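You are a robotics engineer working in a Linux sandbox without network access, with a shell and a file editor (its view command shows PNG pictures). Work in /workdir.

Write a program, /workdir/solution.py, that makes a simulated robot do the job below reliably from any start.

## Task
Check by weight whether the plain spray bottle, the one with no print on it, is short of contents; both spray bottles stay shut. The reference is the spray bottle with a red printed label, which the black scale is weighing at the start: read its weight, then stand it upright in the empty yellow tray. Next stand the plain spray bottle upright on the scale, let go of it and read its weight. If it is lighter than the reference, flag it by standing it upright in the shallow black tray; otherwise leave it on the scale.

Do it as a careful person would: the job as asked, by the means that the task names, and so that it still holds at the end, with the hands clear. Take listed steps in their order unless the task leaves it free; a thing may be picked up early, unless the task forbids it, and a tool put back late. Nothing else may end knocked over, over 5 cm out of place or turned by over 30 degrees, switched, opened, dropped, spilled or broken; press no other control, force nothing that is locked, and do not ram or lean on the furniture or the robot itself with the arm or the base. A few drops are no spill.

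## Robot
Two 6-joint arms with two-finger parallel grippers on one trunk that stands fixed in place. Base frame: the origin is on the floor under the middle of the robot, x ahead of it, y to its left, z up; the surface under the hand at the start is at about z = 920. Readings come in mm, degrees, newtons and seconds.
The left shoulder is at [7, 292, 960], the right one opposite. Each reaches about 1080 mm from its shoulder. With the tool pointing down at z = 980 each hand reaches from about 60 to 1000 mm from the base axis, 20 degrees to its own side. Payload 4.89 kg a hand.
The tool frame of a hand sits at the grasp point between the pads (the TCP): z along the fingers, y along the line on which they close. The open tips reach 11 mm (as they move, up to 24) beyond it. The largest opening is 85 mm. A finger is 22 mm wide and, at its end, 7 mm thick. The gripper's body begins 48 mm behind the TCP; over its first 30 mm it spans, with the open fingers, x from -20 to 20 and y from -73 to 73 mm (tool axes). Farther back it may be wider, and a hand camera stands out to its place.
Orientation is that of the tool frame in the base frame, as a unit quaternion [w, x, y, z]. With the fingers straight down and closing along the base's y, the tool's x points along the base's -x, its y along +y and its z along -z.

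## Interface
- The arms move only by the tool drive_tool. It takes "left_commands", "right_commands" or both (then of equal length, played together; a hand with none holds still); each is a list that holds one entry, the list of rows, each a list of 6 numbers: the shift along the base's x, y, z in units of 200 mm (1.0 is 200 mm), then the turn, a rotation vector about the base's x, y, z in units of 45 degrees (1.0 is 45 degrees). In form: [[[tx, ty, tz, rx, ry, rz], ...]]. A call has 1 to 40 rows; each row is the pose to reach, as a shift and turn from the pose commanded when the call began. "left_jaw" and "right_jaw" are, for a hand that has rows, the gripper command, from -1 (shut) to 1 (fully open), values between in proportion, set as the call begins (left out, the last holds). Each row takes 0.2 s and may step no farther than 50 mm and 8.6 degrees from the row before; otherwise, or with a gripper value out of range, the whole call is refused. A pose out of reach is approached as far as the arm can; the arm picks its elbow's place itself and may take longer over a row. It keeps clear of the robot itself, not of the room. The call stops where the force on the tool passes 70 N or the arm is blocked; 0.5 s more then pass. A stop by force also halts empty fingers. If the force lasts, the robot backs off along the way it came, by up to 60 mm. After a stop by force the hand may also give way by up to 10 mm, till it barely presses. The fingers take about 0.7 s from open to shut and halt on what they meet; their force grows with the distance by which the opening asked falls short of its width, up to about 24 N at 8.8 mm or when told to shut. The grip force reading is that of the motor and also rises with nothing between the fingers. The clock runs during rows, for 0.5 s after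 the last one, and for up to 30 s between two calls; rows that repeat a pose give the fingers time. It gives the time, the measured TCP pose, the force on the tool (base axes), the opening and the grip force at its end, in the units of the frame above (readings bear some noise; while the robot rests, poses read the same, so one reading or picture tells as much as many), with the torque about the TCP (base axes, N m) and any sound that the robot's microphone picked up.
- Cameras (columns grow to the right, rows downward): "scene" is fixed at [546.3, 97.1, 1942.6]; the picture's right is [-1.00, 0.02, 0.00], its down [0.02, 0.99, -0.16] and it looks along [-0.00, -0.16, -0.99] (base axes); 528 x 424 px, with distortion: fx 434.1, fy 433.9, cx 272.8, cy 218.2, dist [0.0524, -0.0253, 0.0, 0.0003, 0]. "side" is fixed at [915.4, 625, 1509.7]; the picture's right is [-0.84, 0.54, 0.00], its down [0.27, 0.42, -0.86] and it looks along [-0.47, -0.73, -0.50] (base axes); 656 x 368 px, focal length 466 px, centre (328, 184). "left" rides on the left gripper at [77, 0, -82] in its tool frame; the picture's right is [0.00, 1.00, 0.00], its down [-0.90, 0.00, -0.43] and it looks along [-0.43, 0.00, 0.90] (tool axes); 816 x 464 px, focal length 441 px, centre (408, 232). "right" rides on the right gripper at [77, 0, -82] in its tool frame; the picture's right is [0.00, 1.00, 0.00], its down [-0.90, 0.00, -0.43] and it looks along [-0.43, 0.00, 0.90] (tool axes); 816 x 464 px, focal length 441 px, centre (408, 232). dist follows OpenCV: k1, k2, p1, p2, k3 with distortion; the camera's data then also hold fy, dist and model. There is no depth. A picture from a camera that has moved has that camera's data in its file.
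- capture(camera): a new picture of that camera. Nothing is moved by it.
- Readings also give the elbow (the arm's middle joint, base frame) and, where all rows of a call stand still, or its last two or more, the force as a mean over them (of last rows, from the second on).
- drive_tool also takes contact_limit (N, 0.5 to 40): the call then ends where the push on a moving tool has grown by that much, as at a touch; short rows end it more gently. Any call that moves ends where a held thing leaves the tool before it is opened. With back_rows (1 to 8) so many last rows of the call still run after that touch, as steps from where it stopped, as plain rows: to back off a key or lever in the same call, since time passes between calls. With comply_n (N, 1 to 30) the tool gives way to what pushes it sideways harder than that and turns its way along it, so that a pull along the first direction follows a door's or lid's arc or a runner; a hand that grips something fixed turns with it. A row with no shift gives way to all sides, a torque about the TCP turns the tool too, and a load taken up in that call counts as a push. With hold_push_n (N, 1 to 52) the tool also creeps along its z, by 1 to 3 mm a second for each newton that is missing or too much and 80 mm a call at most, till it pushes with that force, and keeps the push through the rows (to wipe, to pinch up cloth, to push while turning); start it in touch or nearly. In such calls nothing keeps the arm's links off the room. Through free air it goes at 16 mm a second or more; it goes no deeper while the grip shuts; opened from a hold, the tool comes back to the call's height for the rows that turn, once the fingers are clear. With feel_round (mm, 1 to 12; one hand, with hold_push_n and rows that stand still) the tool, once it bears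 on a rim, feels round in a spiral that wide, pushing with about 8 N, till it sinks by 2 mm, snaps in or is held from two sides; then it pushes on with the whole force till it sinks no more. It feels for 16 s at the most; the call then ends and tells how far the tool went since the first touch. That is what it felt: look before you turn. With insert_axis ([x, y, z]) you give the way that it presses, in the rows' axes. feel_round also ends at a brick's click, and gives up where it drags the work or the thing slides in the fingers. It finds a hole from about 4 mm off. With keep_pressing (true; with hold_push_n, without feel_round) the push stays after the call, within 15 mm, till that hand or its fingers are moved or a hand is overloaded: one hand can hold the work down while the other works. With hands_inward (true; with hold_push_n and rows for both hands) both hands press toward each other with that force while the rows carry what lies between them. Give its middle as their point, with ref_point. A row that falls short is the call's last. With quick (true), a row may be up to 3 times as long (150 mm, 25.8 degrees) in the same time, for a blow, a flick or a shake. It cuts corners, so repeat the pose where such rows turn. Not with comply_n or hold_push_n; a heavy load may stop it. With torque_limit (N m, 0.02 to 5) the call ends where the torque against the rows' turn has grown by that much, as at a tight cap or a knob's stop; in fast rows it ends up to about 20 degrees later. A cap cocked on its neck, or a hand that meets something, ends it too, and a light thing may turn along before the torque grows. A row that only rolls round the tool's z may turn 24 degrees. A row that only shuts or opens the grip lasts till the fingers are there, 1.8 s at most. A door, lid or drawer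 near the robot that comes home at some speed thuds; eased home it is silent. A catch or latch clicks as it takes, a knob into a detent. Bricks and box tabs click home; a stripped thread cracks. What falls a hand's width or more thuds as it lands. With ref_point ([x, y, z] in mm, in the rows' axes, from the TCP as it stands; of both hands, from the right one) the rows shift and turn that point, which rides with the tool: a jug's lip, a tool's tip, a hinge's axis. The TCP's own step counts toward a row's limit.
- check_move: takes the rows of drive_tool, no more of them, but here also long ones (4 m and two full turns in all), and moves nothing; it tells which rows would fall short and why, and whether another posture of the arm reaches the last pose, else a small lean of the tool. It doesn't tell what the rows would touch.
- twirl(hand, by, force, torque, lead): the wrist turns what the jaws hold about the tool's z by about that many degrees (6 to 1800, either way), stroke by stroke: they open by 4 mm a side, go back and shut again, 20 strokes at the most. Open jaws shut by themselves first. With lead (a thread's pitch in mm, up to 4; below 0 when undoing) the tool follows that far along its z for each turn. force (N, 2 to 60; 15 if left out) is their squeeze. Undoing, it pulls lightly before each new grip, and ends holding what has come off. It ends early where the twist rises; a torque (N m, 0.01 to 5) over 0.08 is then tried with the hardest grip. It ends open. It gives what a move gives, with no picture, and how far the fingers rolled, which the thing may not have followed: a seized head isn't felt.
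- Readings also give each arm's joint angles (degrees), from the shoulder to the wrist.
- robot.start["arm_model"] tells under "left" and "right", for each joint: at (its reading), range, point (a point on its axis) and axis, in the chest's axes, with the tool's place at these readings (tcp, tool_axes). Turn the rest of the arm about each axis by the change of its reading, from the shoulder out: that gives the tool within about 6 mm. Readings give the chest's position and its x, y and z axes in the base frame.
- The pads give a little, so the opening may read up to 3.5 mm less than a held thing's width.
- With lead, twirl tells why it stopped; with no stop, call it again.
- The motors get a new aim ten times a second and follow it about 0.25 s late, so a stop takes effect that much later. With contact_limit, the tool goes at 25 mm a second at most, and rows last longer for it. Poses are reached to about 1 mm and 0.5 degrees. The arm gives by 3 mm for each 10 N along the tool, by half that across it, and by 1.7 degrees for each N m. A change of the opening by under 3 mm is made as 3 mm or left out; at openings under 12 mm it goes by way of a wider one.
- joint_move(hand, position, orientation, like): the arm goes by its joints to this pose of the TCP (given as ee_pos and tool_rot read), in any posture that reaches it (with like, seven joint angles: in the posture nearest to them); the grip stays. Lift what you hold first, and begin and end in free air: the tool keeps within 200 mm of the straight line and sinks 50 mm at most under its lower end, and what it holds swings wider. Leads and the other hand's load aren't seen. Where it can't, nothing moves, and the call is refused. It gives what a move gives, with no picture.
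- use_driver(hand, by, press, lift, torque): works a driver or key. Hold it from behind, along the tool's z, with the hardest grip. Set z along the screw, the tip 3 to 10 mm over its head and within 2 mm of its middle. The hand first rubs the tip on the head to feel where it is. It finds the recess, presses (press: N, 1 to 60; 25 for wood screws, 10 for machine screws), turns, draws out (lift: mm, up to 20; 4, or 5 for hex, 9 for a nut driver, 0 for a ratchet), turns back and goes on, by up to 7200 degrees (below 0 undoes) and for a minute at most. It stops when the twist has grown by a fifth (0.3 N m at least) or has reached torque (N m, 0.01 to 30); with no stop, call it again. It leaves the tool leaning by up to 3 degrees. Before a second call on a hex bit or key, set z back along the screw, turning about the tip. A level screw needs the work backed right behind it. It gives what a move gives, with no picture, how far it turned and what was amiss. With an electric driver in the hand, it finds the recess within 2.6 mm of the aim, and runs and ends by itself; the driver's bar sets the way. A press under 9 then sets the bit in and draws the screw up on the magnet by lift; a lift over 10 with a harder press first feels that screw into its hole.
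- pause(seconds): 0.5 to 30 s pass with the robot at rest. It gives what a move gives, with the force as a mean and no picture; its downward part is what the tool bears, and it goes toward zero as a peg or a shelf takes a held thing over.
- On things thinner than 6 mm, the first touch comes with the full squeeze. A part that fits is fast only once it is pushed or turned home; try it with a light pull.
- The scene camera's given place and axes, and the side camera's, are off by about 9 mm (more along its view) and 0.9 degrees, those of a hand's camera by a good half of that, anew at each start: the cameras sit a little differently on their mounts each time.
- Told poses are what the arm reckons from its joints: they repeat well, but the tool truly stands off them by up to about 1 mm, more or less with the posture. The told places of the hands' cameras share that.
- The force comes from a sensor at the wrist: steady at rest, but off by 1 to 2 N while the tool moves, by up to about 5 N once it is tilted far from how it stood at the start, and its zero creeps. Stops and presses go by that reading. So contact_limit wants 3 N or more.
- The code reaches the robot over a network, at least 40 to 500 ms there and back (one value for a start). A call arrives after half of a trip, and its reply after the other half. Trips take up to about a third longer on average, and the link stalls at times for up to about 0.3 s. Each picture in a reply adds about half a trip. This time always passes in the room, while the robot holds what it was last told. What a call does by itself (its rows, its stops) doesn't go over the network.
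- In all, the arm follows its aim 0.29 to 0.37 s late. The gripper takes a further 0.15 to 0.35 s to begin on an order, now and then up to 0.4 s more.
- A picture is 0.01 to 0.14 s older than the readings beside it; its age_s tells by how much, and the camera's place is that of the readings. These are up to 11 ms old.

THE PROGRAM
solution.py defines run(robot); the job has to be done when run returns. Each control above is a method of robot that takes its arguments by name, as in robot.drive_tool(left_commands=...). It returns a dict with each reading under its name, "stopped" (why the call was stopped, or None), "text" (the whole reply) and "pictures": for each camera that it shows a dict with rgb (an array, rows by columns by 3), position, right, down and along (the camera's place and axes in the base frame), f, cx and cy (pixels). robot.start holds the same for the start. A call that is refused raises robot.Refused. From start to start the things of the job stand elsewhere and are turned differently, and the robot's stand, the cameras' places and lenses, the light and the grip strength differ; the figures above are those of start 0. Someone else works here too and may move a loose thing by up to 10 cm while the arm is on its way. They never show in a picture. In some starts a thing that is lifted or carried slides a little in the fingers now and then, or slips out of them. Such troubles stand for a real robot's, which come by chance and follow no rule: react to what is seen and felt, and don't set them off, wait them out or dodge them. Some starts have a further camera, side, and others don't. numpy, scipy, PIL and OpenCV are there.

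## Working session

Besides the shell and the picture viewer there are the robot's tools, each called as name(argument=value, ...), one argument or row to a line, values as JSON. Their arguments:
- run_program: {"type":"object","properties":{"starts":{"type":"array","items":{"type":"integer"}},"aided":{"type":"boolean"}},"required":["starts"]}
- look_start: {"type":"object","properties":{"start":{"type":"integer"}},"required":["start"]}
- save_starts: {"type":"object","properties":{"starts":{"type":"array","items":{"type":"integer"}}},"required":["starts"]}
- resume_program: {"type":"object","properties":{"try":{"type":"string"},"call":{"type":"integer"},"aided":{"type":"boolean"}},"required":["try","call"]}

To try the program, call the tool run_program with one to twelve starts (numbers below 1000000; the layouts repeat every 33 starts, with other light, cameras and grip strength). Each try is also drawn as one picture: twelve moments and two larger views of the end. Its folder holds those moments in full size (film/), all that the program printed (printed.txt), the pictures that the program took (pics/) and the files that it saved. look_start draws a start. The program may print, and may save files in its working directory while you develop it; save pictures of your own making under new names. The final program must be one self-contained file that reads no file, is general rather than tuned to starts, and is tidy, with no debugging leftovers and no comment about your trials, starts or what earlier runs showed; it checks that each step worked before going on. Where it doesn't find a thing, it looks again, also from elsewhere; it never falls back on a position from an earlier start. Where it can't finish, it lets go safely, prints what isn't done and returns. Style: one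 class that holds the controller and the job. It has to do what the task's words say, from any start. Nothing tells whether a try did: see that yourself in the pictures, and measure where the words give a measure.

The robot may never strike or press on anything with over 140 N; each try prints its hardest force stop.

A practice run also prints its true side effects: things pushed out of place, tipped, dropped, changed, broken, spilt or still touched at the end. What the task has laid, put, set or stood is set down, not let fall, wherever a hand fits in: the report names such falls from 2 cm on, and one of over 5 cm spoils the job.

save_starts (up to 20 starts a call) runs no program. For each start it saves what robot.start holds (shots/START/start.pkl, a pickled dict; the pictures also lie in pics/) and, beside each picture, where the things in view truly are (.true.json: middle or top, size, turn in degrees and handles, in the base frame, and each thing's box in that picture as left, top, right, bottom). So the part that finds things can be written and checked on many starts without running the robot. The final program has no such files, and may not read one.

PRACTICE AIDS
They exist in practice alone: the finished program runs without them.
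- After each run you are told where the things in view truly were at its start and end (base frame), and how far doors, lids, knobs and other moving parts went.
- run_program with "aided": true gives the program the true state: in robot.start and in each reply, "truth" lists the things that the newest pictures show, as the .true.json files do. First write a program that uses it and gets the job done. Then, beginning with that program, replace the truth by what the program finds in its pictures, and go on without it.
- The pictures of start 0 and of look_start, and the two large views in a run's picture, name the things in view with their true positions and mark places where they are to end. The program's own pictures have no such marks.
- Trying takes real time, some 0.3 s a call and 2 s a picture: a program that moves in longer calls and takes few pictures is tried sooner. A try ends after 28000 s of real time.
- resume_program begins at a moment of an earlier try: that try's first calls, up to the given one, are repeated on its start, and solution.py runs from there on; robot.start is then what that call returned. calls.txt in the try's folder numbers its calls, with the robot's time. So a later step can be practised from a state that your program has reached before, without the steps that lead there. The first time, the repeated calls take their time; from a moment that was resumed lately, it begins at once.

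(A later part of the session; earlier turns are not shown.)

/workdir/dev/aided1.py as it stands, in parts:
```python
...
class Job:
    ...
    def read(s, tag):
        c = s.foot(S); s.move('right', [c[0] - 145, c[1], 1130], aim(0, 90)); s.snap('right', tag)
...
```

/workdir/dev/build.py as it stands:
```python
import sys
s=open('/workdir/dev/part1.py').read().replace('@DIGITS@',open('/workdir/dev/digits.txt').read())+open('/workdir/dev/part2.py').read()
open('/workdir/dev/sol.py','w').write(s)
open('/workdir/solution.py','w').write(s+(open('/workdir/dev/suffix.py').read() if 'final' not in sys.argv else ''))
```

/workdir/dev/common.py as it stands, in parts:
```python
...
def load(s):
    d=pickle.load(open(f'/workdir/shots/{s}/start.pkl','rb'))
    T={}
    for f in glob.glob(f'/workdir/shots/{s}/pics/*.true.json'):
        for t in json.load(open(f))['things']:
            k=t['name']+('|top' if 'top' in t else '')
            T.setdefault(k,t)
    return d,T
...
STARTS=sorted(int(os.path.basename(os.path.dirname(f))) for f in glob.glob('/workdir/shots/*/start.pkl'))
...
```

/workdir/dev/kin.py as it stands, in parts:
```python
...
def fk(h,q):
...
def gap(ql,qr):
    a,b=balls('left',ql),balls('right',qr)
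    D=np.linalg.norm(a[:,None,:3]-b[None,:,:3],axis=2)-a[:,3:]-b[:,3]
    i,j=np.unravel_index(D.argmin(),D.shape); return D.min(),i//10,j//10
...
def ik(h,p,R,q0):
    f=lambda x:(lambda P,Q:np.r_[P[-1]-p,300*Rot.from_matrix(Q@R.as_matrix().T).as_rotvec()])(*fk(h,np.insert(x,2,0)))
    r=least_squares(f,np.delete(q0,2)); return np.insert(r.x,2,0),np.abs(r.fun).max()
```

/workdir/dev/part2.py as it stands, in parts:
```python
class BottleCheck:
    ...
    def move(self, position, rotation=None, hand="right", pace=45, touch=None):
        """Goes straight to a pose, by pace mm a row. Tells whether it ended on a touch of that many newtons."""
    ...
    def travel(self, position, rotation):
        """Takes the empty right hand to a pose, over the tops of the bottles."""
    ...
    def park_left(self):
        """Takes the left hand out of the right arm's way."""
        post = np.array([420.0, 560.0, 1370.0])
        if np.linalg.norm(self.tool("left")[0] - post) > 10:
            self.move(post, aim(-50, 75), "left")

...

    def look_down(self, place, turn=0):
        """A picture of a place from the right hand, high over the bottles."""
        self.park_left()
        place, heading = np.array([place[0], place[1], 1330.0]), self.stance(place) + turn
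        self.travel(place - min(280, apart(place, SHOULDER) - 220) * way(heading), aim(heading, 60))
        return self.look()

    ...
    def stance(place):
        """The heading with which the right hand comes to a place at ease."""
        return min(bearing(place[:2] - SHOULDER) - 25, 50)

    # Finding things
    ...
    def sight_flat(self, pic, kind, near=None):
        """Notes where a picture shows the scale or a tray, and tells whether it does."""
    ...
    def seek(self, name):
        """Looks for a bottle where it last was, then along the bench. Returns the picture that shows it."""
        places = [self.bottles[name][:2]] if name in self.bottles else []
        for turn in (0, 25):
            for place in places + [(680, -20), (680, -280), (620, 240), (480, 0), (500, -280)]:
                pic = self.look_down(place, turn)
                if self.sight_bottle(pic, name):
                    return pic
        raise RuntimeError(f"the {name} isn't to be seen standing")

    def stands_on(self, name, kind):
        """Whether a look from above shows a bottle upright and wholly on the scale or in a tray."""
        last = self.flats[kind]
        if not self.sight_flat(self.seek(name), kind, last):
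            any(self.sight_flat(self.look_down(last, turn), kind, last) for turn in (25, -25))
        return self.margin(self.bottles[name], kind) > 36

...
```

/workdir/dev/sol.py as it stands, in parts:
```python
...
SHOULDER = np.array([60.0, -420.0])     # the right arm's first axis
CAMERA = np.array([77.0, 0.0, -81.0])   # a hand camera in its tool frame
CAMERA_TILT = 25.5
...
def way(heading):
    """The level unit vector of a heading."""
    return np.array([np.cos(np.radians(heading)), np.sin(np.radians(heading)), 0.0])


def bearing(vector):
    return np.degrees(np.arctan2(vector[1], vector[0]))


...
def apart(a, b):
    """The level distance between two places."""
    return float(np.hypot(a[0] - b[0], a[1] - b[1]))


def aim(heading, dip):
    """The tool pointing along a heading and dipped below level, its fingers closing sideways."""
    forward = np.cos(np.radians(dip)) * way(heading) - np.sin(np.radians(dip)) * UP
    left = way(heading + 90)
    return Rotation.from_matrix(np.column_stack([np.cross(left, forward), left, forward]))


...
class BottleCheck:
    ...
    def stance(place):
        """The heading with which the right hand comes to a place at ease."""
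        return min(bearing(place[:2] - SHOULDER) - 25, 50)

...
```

run_program(
  starts=[3,5,6,7,8,9],
  aided=true,
)

```text
start 3: the program ran to its end; ended at 173 s after 129 calls; force stops 0; side effects: none; picture: runs/012_start3/film.png
truly, at the start (base frame, mm): labelled spray bottle middle [508.0, -227.0, 1049.0], turned -90.0 degrees; finished parts tray top [464.0, 213.0, 925.0], turned -67.0 degrees; plain spray bottle middle [733.0, -34.0, 1034.0], turned -98.0 degrees; bench scale pan top [508.0, -230.0, 939.0], turned -90.0 degrees; draining tray top [468.0, -32.0, 925.0], turned -97.0 degrees; spray head middle [508.0, -204.0, 1083.0], turned -90.0 degrees; labelled spray bottle trigger middle [508.0, -180.0, 1184.0], turned to -0.0 degrees (shut 0.0, open 20.0); stained paper towel middle [507.0, 162.0, 923.0], its own corners [[384.0, 311.0, 923.0], [362.0, 33.0, 923.0], [630.0, 12.0, 923.0], [652.0, 290.0, 923.0]], 100% lying open; plain spray bottle trigger middle [739.0, 10.0, 1169.0], turned to -0.0 degrees (shut 0.0, open 20.0); finished parts tray middle [464.0, 213.0, 933.0], turned -67.0 degrees; draining tray middle [468.0, -32.0, 932.0], turned -97.0 degrees; spray head middle [736.0, -12.0, 1068.0], turned -98.0 degrees; silicone mat middle [518.0, 203.0, 921.0], its own corners [[370.0, 443.0, 921.0], [354.0, -26.0, 921.0], [666.0, -37.0, 921.0], [682.0, 432.0, 921.0]], 100% lying open; bench scale tare button middle [404.0, -285.0, 941.0], slid to -0.0 (shut 0.0, open 2.0); bench scale middle [490.0, -230.0, 930.0], turned -90.0 degrees; wrapped printer print key middle [673.0, -334.0, 993.0], slid to -0.0 (shut 0.0, open 2.0)
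truly, at the end (base frame, mm): labelled spray bottle middle [470.0, 214.0, 1037.0], turned -54.0 degrees; finished parts tray top [466.0, 212.0, 925.0], turned -67.0 degrees; plain spray bottle middle [471.0, -33.0, 1037.0], turned -66.0 degrees; bench scale pan top [508.0, -229.0, 939.0], turned -90.0 degrees; draining tray top [469.0, -33.0, 925.0], turned -97.0 degrees; plain spray bottle trigger middle [453.0, 8.0, 1172.0], turned to -0.0 degrees (shut 0.0, open 20.0); spray head middle [462.0, -13.0, 1071.0], turned -66.0 degrees; spray head middle [457.0, 232.0, 1071.0], turned -54.0 degrees; labelled spray bottle trigger middle [443.0, 250.0, 1172.0], turned to -0.0 degrees (shut 0.0, open 20.0)
truly, parts that move: labelled spray bottle trigger turns from 0 (shut) to 20 (open) degrees: -0 at the start, -0 to -0 on the way, -0 at the end; plain spray bottle trigger turns from 0 (shut) to 20 (open) degrees: -0 at the start, -0 to -0 on the way, -0 at the end; bench scale tare button slides from 0 (shut) to 2 (open) mm: -0 at the start, -0 to -0 on the way, -0 at the end; wrapped printer print key slides from 0 (shut) to 2 (open) mm: -0 at the start, -0 to -0 on the way, -0 at the end; wrapped printer arm key slides from 0 (shut) to 2 (open) mm: -0 at the start, -0 to -0 on the way, -0 at the end; wrapped printer hood turns from 0 (shut) to 84 (open) degrees: -0 at the start, -0 to -0 on the way, -0 at the end; wrapped printer confirm key slides from 0 (shut) to 2 (open) mm: -0 at the start, -0 to -0 on the way, -0 at the end

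start 5: the program ran to its end; ended at 227 s after 129 calls; force stops 0; side effects: none; picture: runs/012_start5/film.png
truly, at the start (base frame, mm): labelled spray bottle middle [560.0, -226.0, 1049.0], turned -92.0 degrees; finished parts tray top [589.0, 240.0, 925.0], turned -66.0 degrees; plain spray bottle middle [783.0, -34.0, 1034.0], turned -98.0 degrees; bench scale pan top [558.0, -229.0, 939.0], turned -90.0 degrees; draining tray top [519.0, -33.0, 925.0], turned -96.0 degrees; spray head middle [560.0, -203.0, 1083.0], turned -92.0 degrees; labelled spray bottle trigger middle [561.0, -179.0, 1184.0], turned to -0.0 degrees (shut 0.0, open 20.0); bench scale tare button middle [454.0, -284.0, 941.0], slid to -0.0 (shut 0.0, open 2.0); bench scale middle [540.0, -230.0, 930.0], turned -90.0 degrees; long paper towel middle [570.0, -281.0, 923.0], its own corners [[438.0, -44.0, 923.0], [418.0, -507.0, 923.0], [703.0, -517.0, 923.0], [722.0, -56.0, 923.0]], 100% lying open; silicone mat middle [566.0, -284.0, 921.0], its own corners [[421.0, -30.0, 921.0], [404.0, -527.0, 921.0], [711.0, -537.0, 921.0], [729.0, -41.0, 921.0]], 100% lying open; draining tray middle [519.0, -33.0, 932.0], turned -96.0 degrees; stained paper towel middle [552.0, 160.0, 923.0], its own corners [[425.0, 307.0, 923.0], [410.0, 27.0, 923.0], [680.0, 13.0, 923.0], [694.0, 293.0, 923.0]], 100% lying open; spray head middle [786.0, -12.0, 1068.0], turned -98.0 degrees; silicone mat middle [568.0, 203.0, 921.0], its own corners [[420.0, 443.0, 921.0], [404.0, -26.0, 921.0], [716.0, -37.0, 921.0], [732.0, 432.0, 921.0]], 100% lying open; wrapped printer hood middle [841.0, -252.0, 1316.0], turned to -0.0 degrees (shut 0.0, open 84.0)
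truly, at the end (base frame, mm): labelled spray bottle middle [586.0, 236.0, 1037.0], turned -55.0 degrees; finished parts tray top [589.0, 240.0, 925.0], turned -66.0 degrees; plain spray bottle middle [514.0, -35.0, 1037.0], turned -66.0 degrees; bench scale pan top [558.0, -229.0, 939.0], turned -90.0 degrees; draining tray top [520.0, -32.0, 925.0], turned -96.0 degrees; plain spray bottle trigger middle [495.0, 6.0, 1172.0], turned to -0.0 degrees (shut 0.0, open 20.0); spray head middle [504.0, -14.0, 1071.0], turned -66.0 degrees; labelled spray bottle trigger middle [561.0, 273.0, 1172.0], turned to -0.0 degrees (shut 0.0, open 20.0); spray head middle [573.0, 255.0, 1071.0], turned -55.0 degrees
truly, parts that move: labelled spray bottle trigger turns from 0 (shut) to 20 (open) degrees: -0 at the start, -0 to -0 on the way, -0 at the end; bench scale tare button slides from 0 (shut) to 2 (open) mm: -0 at the start, -0 to -0 on the way, -0 at the end; wrapped printer hood turns from 0 (shut) to 84 (open) degrees: -0 at the start, -0 to -0 on the way, -0 at the end; wrapped printer print key slides from 0 (shut) to 2 (open) mm: -0 at the start, -0 to -0 on the way, -0 at the end; plain spray bottle trigger turns from 0 (shut) to 20 (open) degrees: -0 at the start, -0 to -0 on the way, -0 at the end; wrapped printer arm key slides from 0 (shut) to 2 (open) mm: -0 at the start, -0 to -0 on the way, -0 at the end; wrapped printer confirm key slides from 0 (shut) to 2 (open) mm: -0 at the start, -0 to -0 on the way, -0 at the end

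start 6: the program ran to its end; ended at 206 s after 134 calls; force stops 0; side effects: none; picture: runs/012_start6/film.png
truly, at the start (base frame, mm): labelled spray bottle middle [508.0, -286.0, 1049.0], turned -90.0 degrees; finished parts tray top [559.0, 132.0, 925.0], turned 85.0 degrees; plain spray bottle middle [733.0, -84.0, 1034.0], turned -98.0 degrees; bench scale pan top [508.0, -280.0, 939.0], turned -90.0 degrees; draining tray top [545.0, -69.0, 925.0], turned -170.0 degrees; spray head middle [508.0, -263.0, 1083.0], turned -90.0 degrees; labelled spray bottle trigger middle [509.0, -239.0, 1184.0], turned to -0.0 degrees (shut 0.0, open 20.0); bench scale middle [490.0, -280.0, 930.0], turned -90.0 degrees; bench scale tare button middle [404.0, -335.0, 941.0], slid to -0.0 (shut 0.0, open 2.0); long paper towel middle [520.0, -331.0, 923.0], its own corners [[388.0, -94.0, 923.0], [368.0, -557.0, 923.0], [653.0, -569.0, 923.0], [672.0, -106.0, 923.0]], 100% lying open; silicone mat middle [516.0, -334.0, 921.0], its own corners [[371.0, -79.0, 921.0], [354.0, -577.0, 921.0], [661.0, -588.0, 921.0], [679.0, -91.0, 921.0]], 100% lying open; wrapped printer hood middle [791.0, -302.0, 1316.0], turned to -0.0 degrees (shut 0.0, open 84.0); wrapped printer print key middle [673.0, -384.0, 993.0], slid to -0.0 (shut 0.0, open 2.0); spray head middle [736.0, -62.0, 1068.0], turned -98.0 degrees; wrapped printer arm key middle [676.0, -405.0, 993.0], slid to -0.0 (shut 0.0, open 2.0); plain spray bottle trigger middle [739.0, -40.0, 1169.0], turned to -0.0 degrees (shut 0.0, open 20.0)
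truly, at the end (base frame, mm): labelled spray bottle middle [561.0, 134.0, 1037.0], turned -59.0 degrees; finished parts tray top [559.0, 132.0, 925.0], turned 85.0 degrees; plain spray bottle middle [548.0, -63.0, 1037.0], turned -70.0 degrees; bench scale pan top [508.0, -280.0, 939.0], turned -90.0 degrees; draining tray top [545.0, -69.0, 925.0], turned -170.0 degrees; plain spray bottle trigger middle [533.0, -21.0, 1172.0], turned to -0.0 degrees (shut 0.0, open 20.0); spray head middle [540.0, -42.0, 1071.0], turned -70.0 degrees; labelled spray bottle trigger middle [537.0, 172.0, 1172.0], turned to -0.0 degrees (shut 0.0, open 20.0); spray head middle [549.0, 153.0, 1071.0], turned -59.0 degrees
truly, parts that move: labelled spray bottle trigger turns from 0 (shut) to 20 (open) degrees: -0 at the start, -0 to -0 on the way, -0 at the end; bench scale tare button slides from 0 (shut) to 2 (open) mm: -0 at the start, -0 to -0 on the way, -0 at the end; wrapped printer hood turns from 0 (shut) to 84 (open) degrees: -0 at the start, -0 to -0 on the way, -0 at the end; wrapped printer print key slides from 0 (shut) to 2 (open) mm: -0 at the start, -0 to -0 on the way, -0 at the end; wrapped printer arm key slides from 0 (shut) to 2 (open) mm: -0 at the start, -0 to -0 on the way, -0 at the end; plain spray bottle trigger turns from 0 (shut) to 20 (open) degrees: -0 at the start, -0 to -0 on the way, -0 at the end; wrapped printer confirm key slides from 0 (shut) to 2 (open) mm: -0 at the start, -0 to -0 on the way, -0 at the end

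start 7: the program ran to its end; ended at 166 s after 129 calls; force stops 0; side effects: none; picture: runs/012_start7/film.png
truly, at the start (base frame, mm): labelled spray bottle middle [512.0, -275.0, 1049.0], turned -94.0 degrees; finished parts tray top [525.0, 181.0, 925.0], turned 98.0 degrees; plain spray bottle middle [733.0, -84.0, 1034.0], turned -98.0 degrees; bench scale pan top [508.0, -279.0, 939.0], turned -90.0 degrees; draining tray top [520.0, -70.0, 925.0], turned -14.0 degrees; spray head middle [514.0, -252.0, 1083.0], turned -94.0 degrees; labelled spray bottle trigger middle [516.0, -228.0, 1184.0], turned to -0.0 degrees (shut 0.0, open 20.0); bench scale tare button middle [404.0, -334.0, 941.0], slid to -0.0 (shut 0.0, open 2.0); bench scale middle [490.0, -280.0, 930.0], turned -90.0 degrees; long paper towel middle [520.0, -331.0, 923.0], its own corners [[388.0, -94.0, 923.0], [368.0, -556.0, 923.0], [652.0, -567.0, 923.0], [672.0, -106.0, 923.0]], 100% lying open; silicone mat middle [516.0, -333.0, 921.0], its own corners [[371.0, -80.0, 921.0], [353.0, -576.0, 921.0], [661.0, -587.0, 921.0], [679.0, -90.0, 921.0]], 100% lying open; wrapped printer print key middle [673.0, -384.0, 993.0], slid to -0.0 (shut 0.0, open 2.0); wrapped printer arm key middle [676.0, -404.0, 993.0], slid to -0.0 (shut 0.0, open 2.0); wrapped printer confirm key middle [678.0, -425.0, 993.0], slid to -0.0 (shut 0.0, open 2.0); creased paper towel middle [525.0, -512.0, 928.0], its own corners [[420.0, -446.0, 923.0], [479.0, -630.0, 929.0], [629.0, -576.0, 923.0], [573.0, -399.0, 932.0]], 95% lying open; stained paper towel middle [500.0, 115.0, 924.0], its own corners [[387.0, 265.0, 938.0], [355.0, -11.0, 922.0], [623.0, -32.0, 923.0], [646.0,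 240.0, 928.0]], 100% lying open
truly, at the end (base frame, mm): labelled spray bottle middle [525.0, 195.0, 1037.0], turned -50.0 degrees; finished parts tray top [526.0, 180.0, 925.0], turned 99.0 degrees; plain spray bottle middle [521.0, -67.0, 1037.0], turned -69.0 degrees; bench scale pan top [508.0, -279.0, 939.0], turned -90.0 degrees; draining tray top [521.0, -70.0, 925.0], turned -14.0 degrees; plain spray bottle trigger middle [506.0, -25.0, 1172.0], turned to -0.0 degrees (shut 0.0, open 20.0); spray head middle [513.0, -46.0, 1071.0], turned -69.0 degrees; labelled spray bottle trigger middle [497.0, 229.0, 1172.0], turned to -0.0 degrees (shut 0.0, open 20.0); spray head middle [511.0, 212.0, 1071.0], turned -50.0 degrees
truly, parts that move: labelled spray bottle trigger turns from 0 (shut) to 20 (open) degrees: -0 at the start, -0 to -0 on the way, -0 at the end; bench scale tare button slides from 0 (shut) to 2 (open) mm: -0 at the start, -0 to -0 on the way, -0 at the end; wrapped printer print key slides from 0 (shut) to 2 (open) mm: -0 at the start, -0 to -0 on the way, -0 at the end; wrapped printer arm key slides from 0 (shut) to 2 (open) mm: -0 at the start, -0 to -0 on the way, -0 at the end; wrapped printer confirm key slides from 0 (shut) to 2 (open) mm: -0 at the start, -0 to -0 on the way, -0 at the end; wrapped printer hood turns from 0 (shut) to 84 (open) degrees: -0 at the start, -0 to -0 on the way, -0 at the end; plain spray bottle trigger turns from 0 (shut) to 20 (open) degrees: -0 at the start, -0 to -0 on the way, -0 at the end

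start 8: the program ran to its end; ended at 178 s after 129 calls; force stops 0; side effects: none; picture: runs/012_start8/film.png
truly, at the start (base frame, mm): labelled spray bottle middle [608.0, -228.0, 1049.0], turned -90.0 degrees; finished parts tray top [546.0, 231.0, 925.0], turned -50.0 degrees; plain spray bottle middle [833.0, -34.0, 1034.0], turned -98.0 degrees; bench scale pan top [608.0, -230.0, 939.0], turned -90.0 degrees; draining tray top [587.0, -14.0, 925.0], turned 80.0 degrees; spray head middle [608.0, -204.0, 1083.0], turned -90.0 degrees; labelled spray bottle trigger middle [608.0, -180.0, 1184.0], turned to -0.0 degrees (shut 0.0, open 20.0); bench scale tare button middle [504.0, -285.0, 941.0], slid to -0.0 (shut 0.0, open 2.0); bench scale middle [590.0, -230.0, 930.0], turned -90.0 degrees; long paper towel middle [620.0, -282.0, 923.0], its own corners [[487.0, -44.0, 923.0], [468.0, -507.0, 923.0], [753.0, -519.0, 923.0], [772.0, -56.0, 923.0]], 100% lying open; silicone mat middle [616.0, -284.0, 921.0], its own corners [[471.0, -29.0, 921.0], [453.0, -528.0, 921.0], [761.0, -538.0, 921.0], [779.0, -41.0, 921.0]], 100% lying open; finished parts tray middle [546.0, 231.0, 933.0], turned -50.0 degrees; wrapped printer print key middle [773.0, -334.0, 993.0], slid to -0.0 (shut 0.0, open 2.0); creased paper towel middle [625.0, -464.0, 928.0], its own corners [[520.0, -398.0, 923.0], [578.0, -580.0, 929.0], [729.0, -529.0, 923.0], [673.0, -350.0, 930.0]], 95% lying open; wrapped printer arm key middle [776.0, -355.0, 993.0], slid to -0.0 (shut 0.0, open 2.0); stained paper towel middle [598.0, 163.0, 923.0], its own corners [[477.0, 314.0, 922.0], [448.0, 47.0, 922.0], [715.0, 9.0, 924.0], [746.0, 287.0, 923.0]], 100% lying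 open
truly, at the end (base frame, mm): labelled spray bottle middle [549.0, 228.0, 1037.0], turned -53.0 degrees; finished parts tray top [548.0, 229.0, 925.0], turned -50.0 degrees; plain spray bottle middle [589.0, -20.0, 1037.0], turned -70.0 degrees; bench scale pan top [608.0, -230.0, 939.0], turned -90.0 degrees; draining tray top [588.0, -13.0, 925.0], turned 80.0 degrees; labelled spray bottle trigger middle [522.0, 263.0, 1172.0], turned to -0.0 degrees (shut 0.0, open 20.0); spray head middle [535.0, 246.0, 1071.0], turned -53.0 degrees; plain spray bottle trigger middle [574.0, 22.0, 1172.0], turned to -0.0 degrees (shut 0.0, open 20.0); spray head middle [581.0, 1.0, 1071.0], turned -70.0 degrees
truly, parts that move: labelled spray bottle trigger turns from 0 (shut) to 20 (open) degrees: -0 at the start, -0 to -0 on the way, -0 at the end; bench scale tare button slides from 0 (shut) to 2 (open) mm: -0 at the start, -0 to -0 on the way, -0 at the end; wrapped printer print key slides from 0 (shut) to 2 (open) mm: -0 at the start, -0 to -0 on the way, -0 at the end; wrapped printer arm key slides from 0 (shut) to 2 (open) mm: -0 at the start, -0 to -0 on the way, -0 at the end; wrapped printer confirm key slides from 0 (shut) to 2 (open) mm: -0 at the start, -0 to -0 on the way, -0 at the end; wrapped printer hood turns from 0 (shut) to 84 (open) degrees: -0 at the start, -0 to -0 on the way, -0 at the end; plain spray bottle trigger turns from 0 (shut) to 20 (open) degrees: -0 at the start, -0 to -0 on the way, -0 at the end

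start 9: the program ran to its end; ended at 177 s after 126 calls; force stops 0; side effects: none; picture: runs/012_start9/film.png
truly, at the start (base frame, mm): labelled spray bottle middle [558.0, -126.0, 1049.0], turned -90.0 degrees; finished parts tray top [526.0, 318.0, 925.0], turned -56.0 degrees; plain spray bottle middle [783.0, 66.0, 1034.0], turned -98.0 degrees; draining tray top [518.0, 67.0, 925.0], turned -96.0 degrees; spray head middle [558.0, -103.0, 1083.0], turned -90.0 degrees; labelled spray bottle trigger middle [558.0, -79.0, 1184.0], turned to -0.0 degrees (shut 0.0, open 20.0); bench scale tare button middle [454.0, -185.0, 941.0], slid to -0.0 (shut 0.0, open 2.0); finished parts tray middle [526.0, 318.0, 933.0], turned -56.0 degrees; stained paper towel middle [552.0, 260.0, 923.0], its own corners [[425.0, 406.0, 923.0], [411.0, 127.0, 923.0], [680.0, 113.0, 923.0], [694.0, 393.0, 923.0]], 100% lying open; bench scale middle [540.0, -130.0, 930.0], turned -90.0 degrees; silicone mat middle [568.0, 303.0, 921.0], its own corners [[420.0, 543.0, 921.0], [404.0, 74.0, 921.0], [715.0, 63.0, 921.0], [732.0, 532.0, 921.0]], 100% lying open; long paper towel middle [570.0, -182.0, 923.0], its own corners [[438.0, 57.0, 922.0], [418.0, -407.0, 923.0], [703.0, -418.0, 923.0], [723.0, 44.0, 923.0]], 100% lying open; silicone mat middle [566.0, -184.0, 921.0], its own corners [[421.0, 71.0, 921.0], [404.0, -428.0, 921.0], [711.0, -437.0, 921.0], [729.0, 59.0, 921.0]], 100% lying open; wrapped printer print key middle [723.0, -234.0, 993.0], slid to -0.0 (shut 0.0, open 2.0); wrapped printer arm key middle [726.0, -255.0, 993.0], slid to -0.0 (shut 0.0, open 2.0); wrapped printer confirm key middle [728.0, -275.0, 993.0], slid to -0.0 (shut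 0.0, open 2.0)
truly, at the end (base frame, mm): labelled spray bottle middle [524.0, 316.0, 1037.0], turned -49.0 degrees; finished parts tray top [527.0, 318.0, 925.0], turned -56.0 degrees; plain spray bottle middle [517.0, 66.0, 1037.0], turned -59.0 degrees; bench scale pan top [558.0, -130.0, 939.0], turned -90.0 degrees; draining tray top [520.0, 67.0, 925.0], turned -96.0 degrees; plain spray bottle trigger middle [493.0, 105.0, 1172.0], turned to -0.0 degrees (shut 0.0, open 20.0); spray head middle [505.0, 86.0, 1071.0], turned -59.0 degrees; labelled spray bottle trigger middle [495.0, 350.0, 1172.0], turned to -0.0 degrees (shut 0.0, open 20.0); spray head middle [509.0, 333.0, 1071.0], turned -49.0 degrees
truly, parts that move: labelled spray bottle trigger turns from 0 (shut) to 20 (open) degrees: -0 at the start, -0 to -0 on the way, -0 at the end; bench scale tare button slides from 0 (shut) to 2 (open) mm: -0 at the start, -0 to -0 on the way, -0 at the end; wrapped printer print key slides from 0 (shut) to 2 (open) mm: -0 at the start, -0 to -0 on the way, -0 at the end; wrapped printer arm key slides from 0 (shut) to 2 (open) mm: -0 at the start, -0 to -0 on the way, -0 at the end; wrapped printer confirm key slides from 0 (shut) to 2 (open) mm: -0 at the start, -0 to -0 on the way, -0 at the end; wrapped printer hood turns from 0 (shut) to 84 (open) degrees: -0 at the start, -0 to -0 on the way, -0 at the end; plain spray bottle trigger turns from 0 (shut) to 20 (open) degrees: -0 at the start, -0 to -0 on the way, -0 at the end
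```

```bash
cd /workdir/dev; cat > brief.py <<'E'
import sys,glob,re,os,numpy as np
for d in sorted(glob.glob('/workdir/runs/'+sys.argv[1]),key=lambda d:(d.split('/')[-1][:3],int(d.split('start')[-1]))):
    if not os.path.exists(d+'/log.txt'): continue
    T=open(d+'/log.txt').read().splitlines(); W=re.findall(r'weighs (\d+)','\n'.join(T)); q={}
    for l in T:
        m=re.search(r'(flat (\w+)|fit (\w+)).*?\] ([\d.-]+)',l)
        if m: q.setdefault(m[2] or m[3],[]).append(float(m[4]))
    print(os.path.basename(d),W,' '.join(f"{k[:5]}:{min(v):.2f}" if k not in('scale','yellow','black') else f"{k[:1]}:"+','.join(str(int(100*x)) for x in v[:12]) for k,v in q.items() if k!='find_bottles'))
    for l in [l for l in T if re.search('Trouble|Giving|SLID|STOP|MOVED|SOUND|may not|isn.t short',l)][:int(sys.argv[2]) if len(sys.argv)>2 else 8]: print('    ',l[:150])
E
python brief.py '012*'; python kin.py ../runs/012_*
```

```text
012_start3 ['653', '315'] s:73,84,85,89,78,85,82,82,89 y:95,93,95,96 b:94,90,91 appro:0.88 check:0.82 relea:0.86
      63  85.1 SLID 8.91 tcp z 1193.1 [1.7, 7.3, -121.1] 3
      66  89.7 SLID 10.34 tcp z 1191.9 [2.3, 5.9, -120.9] 3
      71  97.4 SLID 10.85 tcp z 1172.2 [1.4, 6.0, -121.2] 3
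012_start5 ['511', '238'] s:81,89,89,93,82,90,77,78,89 y:92,93,96,95 b:98,93,91 appro:0.86 check:0.73 relea:0.84
012_start6 ['511', '238'] s:74,88,88,89,81,85,85,85,89 y:100,96,98,97,97 b:94,82,83,91 appro:0.86 check:0.78 relea:0.86
      66 101.2 SLID 10.35 tcp z 1193.1 [1.3, 5.8, -121.1] 3
      69 106.5 SLID 9.95 tcp z 1193.6 [1.8, 5.0, -121.6] 3
      74 115.3 SLID 9.51 tcp z 1172.3 [2.2, 4.9, -121.3] 3
012_start7 ['646', '373'] s:79,90,90,91,84,95,90,90,94 y:95,93,93,95 b:92,84,91 appro:0.87 check:0.78 relea:0.89
      32  40.9 SLID 10.55 tcp z 1192.9 [2.8, 5.4, -120.9] 2
      34  45.1 SLID 9.56 tcp z 1192.9 [1.8, 4.5, -120.9] 2
      39  50.7 SLID 8.41 tcp z 1159.2 [2.2, 5.7, -121.2] 3
012_start8 ['645', '371'] s:79,91,91,87,78,88,85,87,91 y:86,90,92,92 b:94,93,93 appro:0.87 check:0.80 relea:0.89
012_start9 ['653', '380'] s:78,91,91,81,83,81,79,80,83 y:74,89,95,95 b:97,95,94 appro:0.86 check:0.80 relea:0.88
012_start3 [96.  1.  7. 67.] elbow 147.9 wrist r 228
012_start5 [124.   1.   7. 226.] elbow 144.1 wrist r 255
012_start6 [168.   1.   7.  81.] elbow 156.0 wrist r 223
012_start7 [123.   1.   7. 166.] elbow 152.0 wrist r 225
012_start8 [110.   1.   7.  68.] elbow 137.1 wrist r 301
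012_start9 [ 54.   1.   7. 177.] elbow 138.1 wrist r 293
```

```bash
cd /workdir/dev; cat kin.py; python - <<'E'
from common import *
Y=[]
for s in STARTS:
    d,T=load(s)
    Y.append([s]+[T[k]['centre'][i] if k in T else np.nan for k in('finished parts tray','draining tray') for i in (0,1)])
Y=np.array(Y); print(np.nanmin(Y,0),np.nanmax(Y,0)); print(Y[np.argsort(-np.nan_to_num(Y[:,2]))[:8]])
E
```

```text
from common import *
from scipy.spatial.transform import Rotation as Rot
from scipy.optimize import least_squares
M=load(0)[0]['arm_model']
def fk(h,q):
    m=M[h]; R=np.eye(3); t=np.zeros(3); pts=[]
    for j in range(7):
        p=np.array(m['point'][j]); a=np.array(m['axis'][j]); pts.append(R@p+t)
        if a.any():
            r=Rot.from_rotvec(a/np.linalg.norm(a)*np.radians(q[j]-m['at'][j])).as_matrix()
            t=t+R@(p-r@p); R=R@r
    pts.append(R@np.array(m['tcp'])+t)
    return np.array(pts)+[0,0,960],R@np.array(m['tool_axes']).T
def balls(h,q):
    P,R=fk(h,q); side=P[1]-P[0]; out=[]
    def seg(a,b,r): out.extend(np.c_[np.linspace(a,b,10),np.full(10,r)])
    seg(P[0],P[1],62); seg(P[1],P[3]+side*.95,58); seg(P[3]+side*.95,P[3],58); seg(P[3],P[4],45); seg(P[4],P[5],45); seg(P[5],P[6],45)
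    seg(P[6],P[7]-80*R[:,2],45); seg(P[7]+R@[0,55,-55],P[7]+R@[0,-55,-55],25); seg(P[7]+R@[0,40,0],P[7]+R@[0,-40,0],15); seg(P[7]+R@[80,0,-95],P[7]+R@[0,0,-95],28)
    return np.array(out)
def gap(ql,qr):
    a,b=balls('left',ql),balls('right',qr)
    D=np.linalg.norm(a[:,None,:3]-b[None,:,:3],axis=2)-a[:,3:]-b[:,3]
    i,j=np.unravel_index(D.argmin(),D.shape); return D.min(),i//10,j//10
def check(run):
    T=[t for t in pickle.load(open(run+'/track.pkl','rb')) if t[0]]; best=[]
    for a,b in zip(T,T[1:]):
        best.append(min((*gap(*(np.array(a[:2])*(1-k)+k*np.array(b[:2]))),b[2]) for k in (.25,.5,.75,1)))
    Q=np.array([t[1] for t in T]); rr=[np.hypot(*(fk('right',q)[0][6][:2]-(60,-420))) for q in Q]
    return np.round(min(best),0),'elbow',Q[:,3].max(),'wrist r',round(min(rr))
if __name__=='__main__':
    import sys
    for r in sys.argv[1:]: print(os.path.basename(r),*check(r))
def ik(h,p,R,q0):
    f=lambda x:(lambda P,Q:np.r_[P[-1]-p,300*Rot.from_matrix(Q@R.as_matrix().T).as_rotvec()])(*fk(h,np.insert(x,2,0)))
    r=least_squares(f,np.delete(q0,2)); return np.insert(r.x,2,0),np.abs(r.fun).max()
[   0.  464.  172.  468. -121.] [ 59. 632. 384. 643. 123.]
[[ 21. 510. 384.  nan  nan]
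 [ 54. 510. 384. 529.  88.]
 [ 37. 521. 335. 505. 123.]
 [  4. 521. 335. 505. 123.]
 [ 17. 489. 326. 636.  64.]
 [ 50. 489. 326. 636.  64.]
 [ 42. 526. 318. 518.  67.]
 [  9. 526. 318.  nan  nan]]
```

```bash
cd /workdir/dev; python - <<'E'
from kin import *
import sol
from sol import aim,way,apart,SHOULDER,BottleCheck as B
T=[t for t in pickle.load(open('../runs/012_start9/track.pkl','rb')) if t[0]]
ql=np.array(T[-1][0]); print(ql, fk('left',ql)[0].round().tolist())
qr0=np.array(T[-1][1]); qc=[np.array(t[1]) for t in T if 50<t[2]<53][0]; print(qr0,qc)
parks={'now':ql}
for n,(p,h) in {'a':((330,680,1370),-20),'b':((200,720,1370),20),'c':((330,560,1400),-30),'d':((400,760,1370),-20)}.items():
    q,e=ik('left',np.array(p,float),aim(h,75),ql); parks[n]=q; print(n,q.round(),round(e,1))
for x,y in((520,240),(520,320),(510,384),(420,384),(510,480),(420,300)):
    pl=np.array([x,y,1330.]); out={}
    for turn in(-25,0,25):
        h=B.stance(pl)+turn; q,e=ik('right',pl-min(280,apart(pl,SHOULDER)-220)*way(h),aim(h,60),qr0); out[f't{turn}']=q
    h=B.stance(pl); out['rel']=ik('right',np.array([x,y,1145.])-90*way(h),aim(h,0),qc)[0]
    print((x,y),{k:[int(gap(l,q)[0]) for l in parks.values()] for k,q in out.items()})
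E
```

```text
[ -51.8   -9.6    0.    63.7   50.8   75.1 -102.4] [[60.0, 420.0, 960.0], [168.0, 335.0, 960.0], [168.0, 335.0, 960.0], [22.0, 360.0, 1379.0], [218.0, 609.0, 1609.0], [318.0, 531.0, 1609.0], [396.0, 589.0, 1507.0], [420.0, 560.0, 1370.0]]
[ 62.    7.3   0.   65.8  99.4 104.2  26. ] [5.550e+01 4.350e+01 0.000e+00 7.320e+01 2.070e+02 1.123e+02 2.000e-01]
a [-76. -12.   0.  66.  52.  75. -96.] 0.0
b [-101.  -21.    0.   73.   54.   75.  -81.] 0.0
c [-68. -19.   0.  64.  43.  75. -98.] 0.0
d [-69.   2.   0.  54.  56.  75. -89.] 0.0
(520, 240) {'t-25': [-11, -34, -47, -48, 33], 't0': [94, 90, 81, 58, 168], 't25': [229, 223, 207, 192, 295], 'rel': [146, 142, 134, 136, 155]}
(520, 320) {'t-25': [-69, -56, -64, -63, -29], 't0': [51, 33, 19, 24, 105], 't25': [183, 168, 146, 149, 234], 'rel': [95, 104, 95, 89, 115]}
(510, 384) {'t-25': [-65, -82, -69, -34, -66], 't0': [24, -7, -28, 12, 55], 't25': [148, 126, 97, 119, 184], 'rel': [52, 61, 61, 48, 76]}
(420, 384) {'t-25': [-81, -76, -62, -74, -24], 't0': [-22, -7, -20, -55, 77], 't25': [111, 103, 89, 75, 175], 'rel': [19, 9, -3, 9, 12]}
(510, 480) {'t-25': [-38, -44, -61, -12, -79], 't0': [1, -18, -47, -20, -17], 't25': [121, 83, 39, 106, 117], 'rel': [0, 7, 14, -4, 12]}
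(420, 300) {'t-25': [-75, -52, -61, -66, 41], 't0': [45, 64, 47, 6, 151], 't25': [170, 172, 162, 131, 247], 'rel': [52, 45, 49, 39, 64]}
```

```bash
cd /workdir/dev; python - <<'E'
from kin import *
import sol
from sol import *
B=BottleCheck
T=[t for t in pickle.load(open('../runs/012_start9/track.pkl','rb')) if t[0]]
ql=np.array(T[-1][0]); qr0=np.array(T[-1][1]); qc=[np.array(t[1]) for t in T if 50<t[2]<53][0]
park=ik('left',np.array((400,760,1370.)),aim(-20,75),ql)[0]
def obs(place,offset):
    camera = np.array([max(place[0] + offset[0], 400), place[1] + offset[1], 1430]); sight = np.array([*place,1026]) - camera
    r = aim(bearing(sight), CAMERA_TILT + np.degrees(np.arctan2(-sight[2], np.hypot(*sight[:2]))))
    return ik('left',camera - r.apply(CAMERA),r,ql)[0]
for x,y in((440,-330),(460,-130),(590,-130),(420,-40),(470,120),(640,64),(420,250),(520,320),(510,384),(420,384),(510,480),(420,480)):
    pl=np.array([x,y,1330.]); b=bearing(pl[:2]-SHOULDER); L=[park]+[obs((x,y),o) for o in((-100, 360), (0, 320), (-170, 330))]; s=''
    for d in(-25,-12,0):
        h=b+d; G=[]
        for back,z in((90,1145),(0,1193)):
            q,e=ik('right',np.array([x,y,z])-back*way(h),aim(h,0),qc); G.append([gap(l,q)[0] for l in L])
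        s+=f' {d}:{np.min(G,0).astype(int).tolist()}'+('!' if e>1 else '')
    for d in(0,20):
        h=b+d; q,e=ik('right',pl-min(280,apart(pl,SHOULDER)-220)*way(h),aim(h,60),qr0); s+=f' look{d}:{int(gap(park,q)[0])}/e{int(q[3])}'+('!' if e>1 else '')
    print((x,y),s)
E
```

```text
(440, -330)  -25:[536, 226, 198, 204] -12:[515, 234, 206, 211] 0:[259, 184, 148, 170] look0:335/e86! look20:395/e83
(460, -130)  -25:[410, 241, 214, 217] -12:[389, 253, 227, 228] 0:[398, 264, 231, 240] look0:382/e86! look20:411/e84
(590, -130)  -25:[426, 238, 208, 231] -12:[469, 247, 220, 237] 0:[498, 258, 229, 246] look0:537/e96 look20:502/e88
(420, -40)  -25:[334, 253, 224, 229] -12:[347, 262, 231, 238] 0:[362, 266, 235, 242] look0:429/e87! look20:472/e86
(470, 120)  -25:[219, 204, 211, 214] -12:[239, 233, 233, 242] 0:[252, 263, 237, 246] look0:393/e94 look20:466/e86
(640, 64)  -25:[312, 246, 218, 236] -12:[360, 257, 229, 245] 0:[389, 270, 233, 256] look0:421/e88 look20:525/e81
(420, 250)  -25:[103, 79, 87, 85] -12:[118, 110, 117, 114] 0:[131, 136, 148, 145] look0:290/e88 look20:355/e80
(520, 320)  -25:[115, 101, 96, 97] -12:[142, 143, 142, 151] 0:[171, 169, 168, 175] look0:234/e76 look20:326/e68
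(510, 384)  -25:[76, 65, 56, 60] -12:[110, 110, 109, 118] 0:[137, 136, 133, 141] look0:184/e68 look20:279/e60
(420, 384)  -25:[12, 11, 21, 19] -12:[42, 38, 42, 41] 0:[74, 68, 70, 69] look0:175/e74 look20:247/e66
(510, 480)  -25:[12, 16, 3, 9] -12:[81, 84, 71, 80] 0:[122, 107, 93, 114] look0:117/e53 look20:220/e41
(420, 480)  -25:[-22, -15, -26, -23] -12:[20, 5, 16, 14] 0:[41, 32, 37, 36] look0:95/e60 look20:180/e50
```

```bash
cd /workdir/dev; python - <<'E'
s=open('part2.py').read()
def rep(a,b,n=1):
    global s
    assert s.count(a)==n,(a,s.count(a)); s=s.replace(a,b)
rep("post = np.array([420.0, 560.0, 1370.0])","post = np.array([400.0, 740.0, 1370.0])")
rep('self.move(post, aim(-50, 75), "left")','self.move(post, aim(-25, 75), "left")')
rep('''    def look_down(self, place, turn=0):
        """A picture of a place from the right hand, high over the bottles."""
        self.park_left()
        place, heading = np.array([place[0], place[1], 1330.0]), self.stance(place) + turn
        self.travel(place - min(280, apart(place, SHOULDER) - 220) * way(heading), aim(heading, 60))
''','''    def look_down(self, place, steep=False):
        """A picture of a place from the right hand, high over the bottles."""
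        self.park_left()
        place, heading = np.array([place[0], place[1], 1330.0]), self.stance(place)
        back, dip = (90, 85) if steep else (min(280, apart(place, SHOULDER) - 220), 60)
        self.travel(place - back * way(heading), aim(heading, dip))
''')
rep('''        """The heading with which the right hand comes to a place at ease."""
        return min(bearing(place[:2] - SHOULDER) - 25, 50)
''','''        """The heading with which the right hand comes to a place, its wrist clear of both shoulders."""
        return bearing(place[:2] - SHOULDER) - np.interp(place[1], (100, 350), (25, 0))
''')
rep('''        for turn in (0, 25):
            for place in places + [(680, -20), (680, -280), (620, 240), (480, 0), (500, -280)]:
                pic = self.look_down(place, turn)
''','''        for place in places + [(680, -20), (680, -280), (620, 240), (480, 0), (500, -280)]:
            for steep in (False, True):
                pic = self.look_down(place, steep)
''')
rep('''            any(self.sight_flat(self.look_down(last, turn), kind, last) for turn in (25, -25))
''','''            self.sight_flat(self.look_down(last, steep=True), kind, last)
''')
open('part2.py','w').write(s)
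E
python build.py; python -c "import sol"
```

```text
(no output)
```

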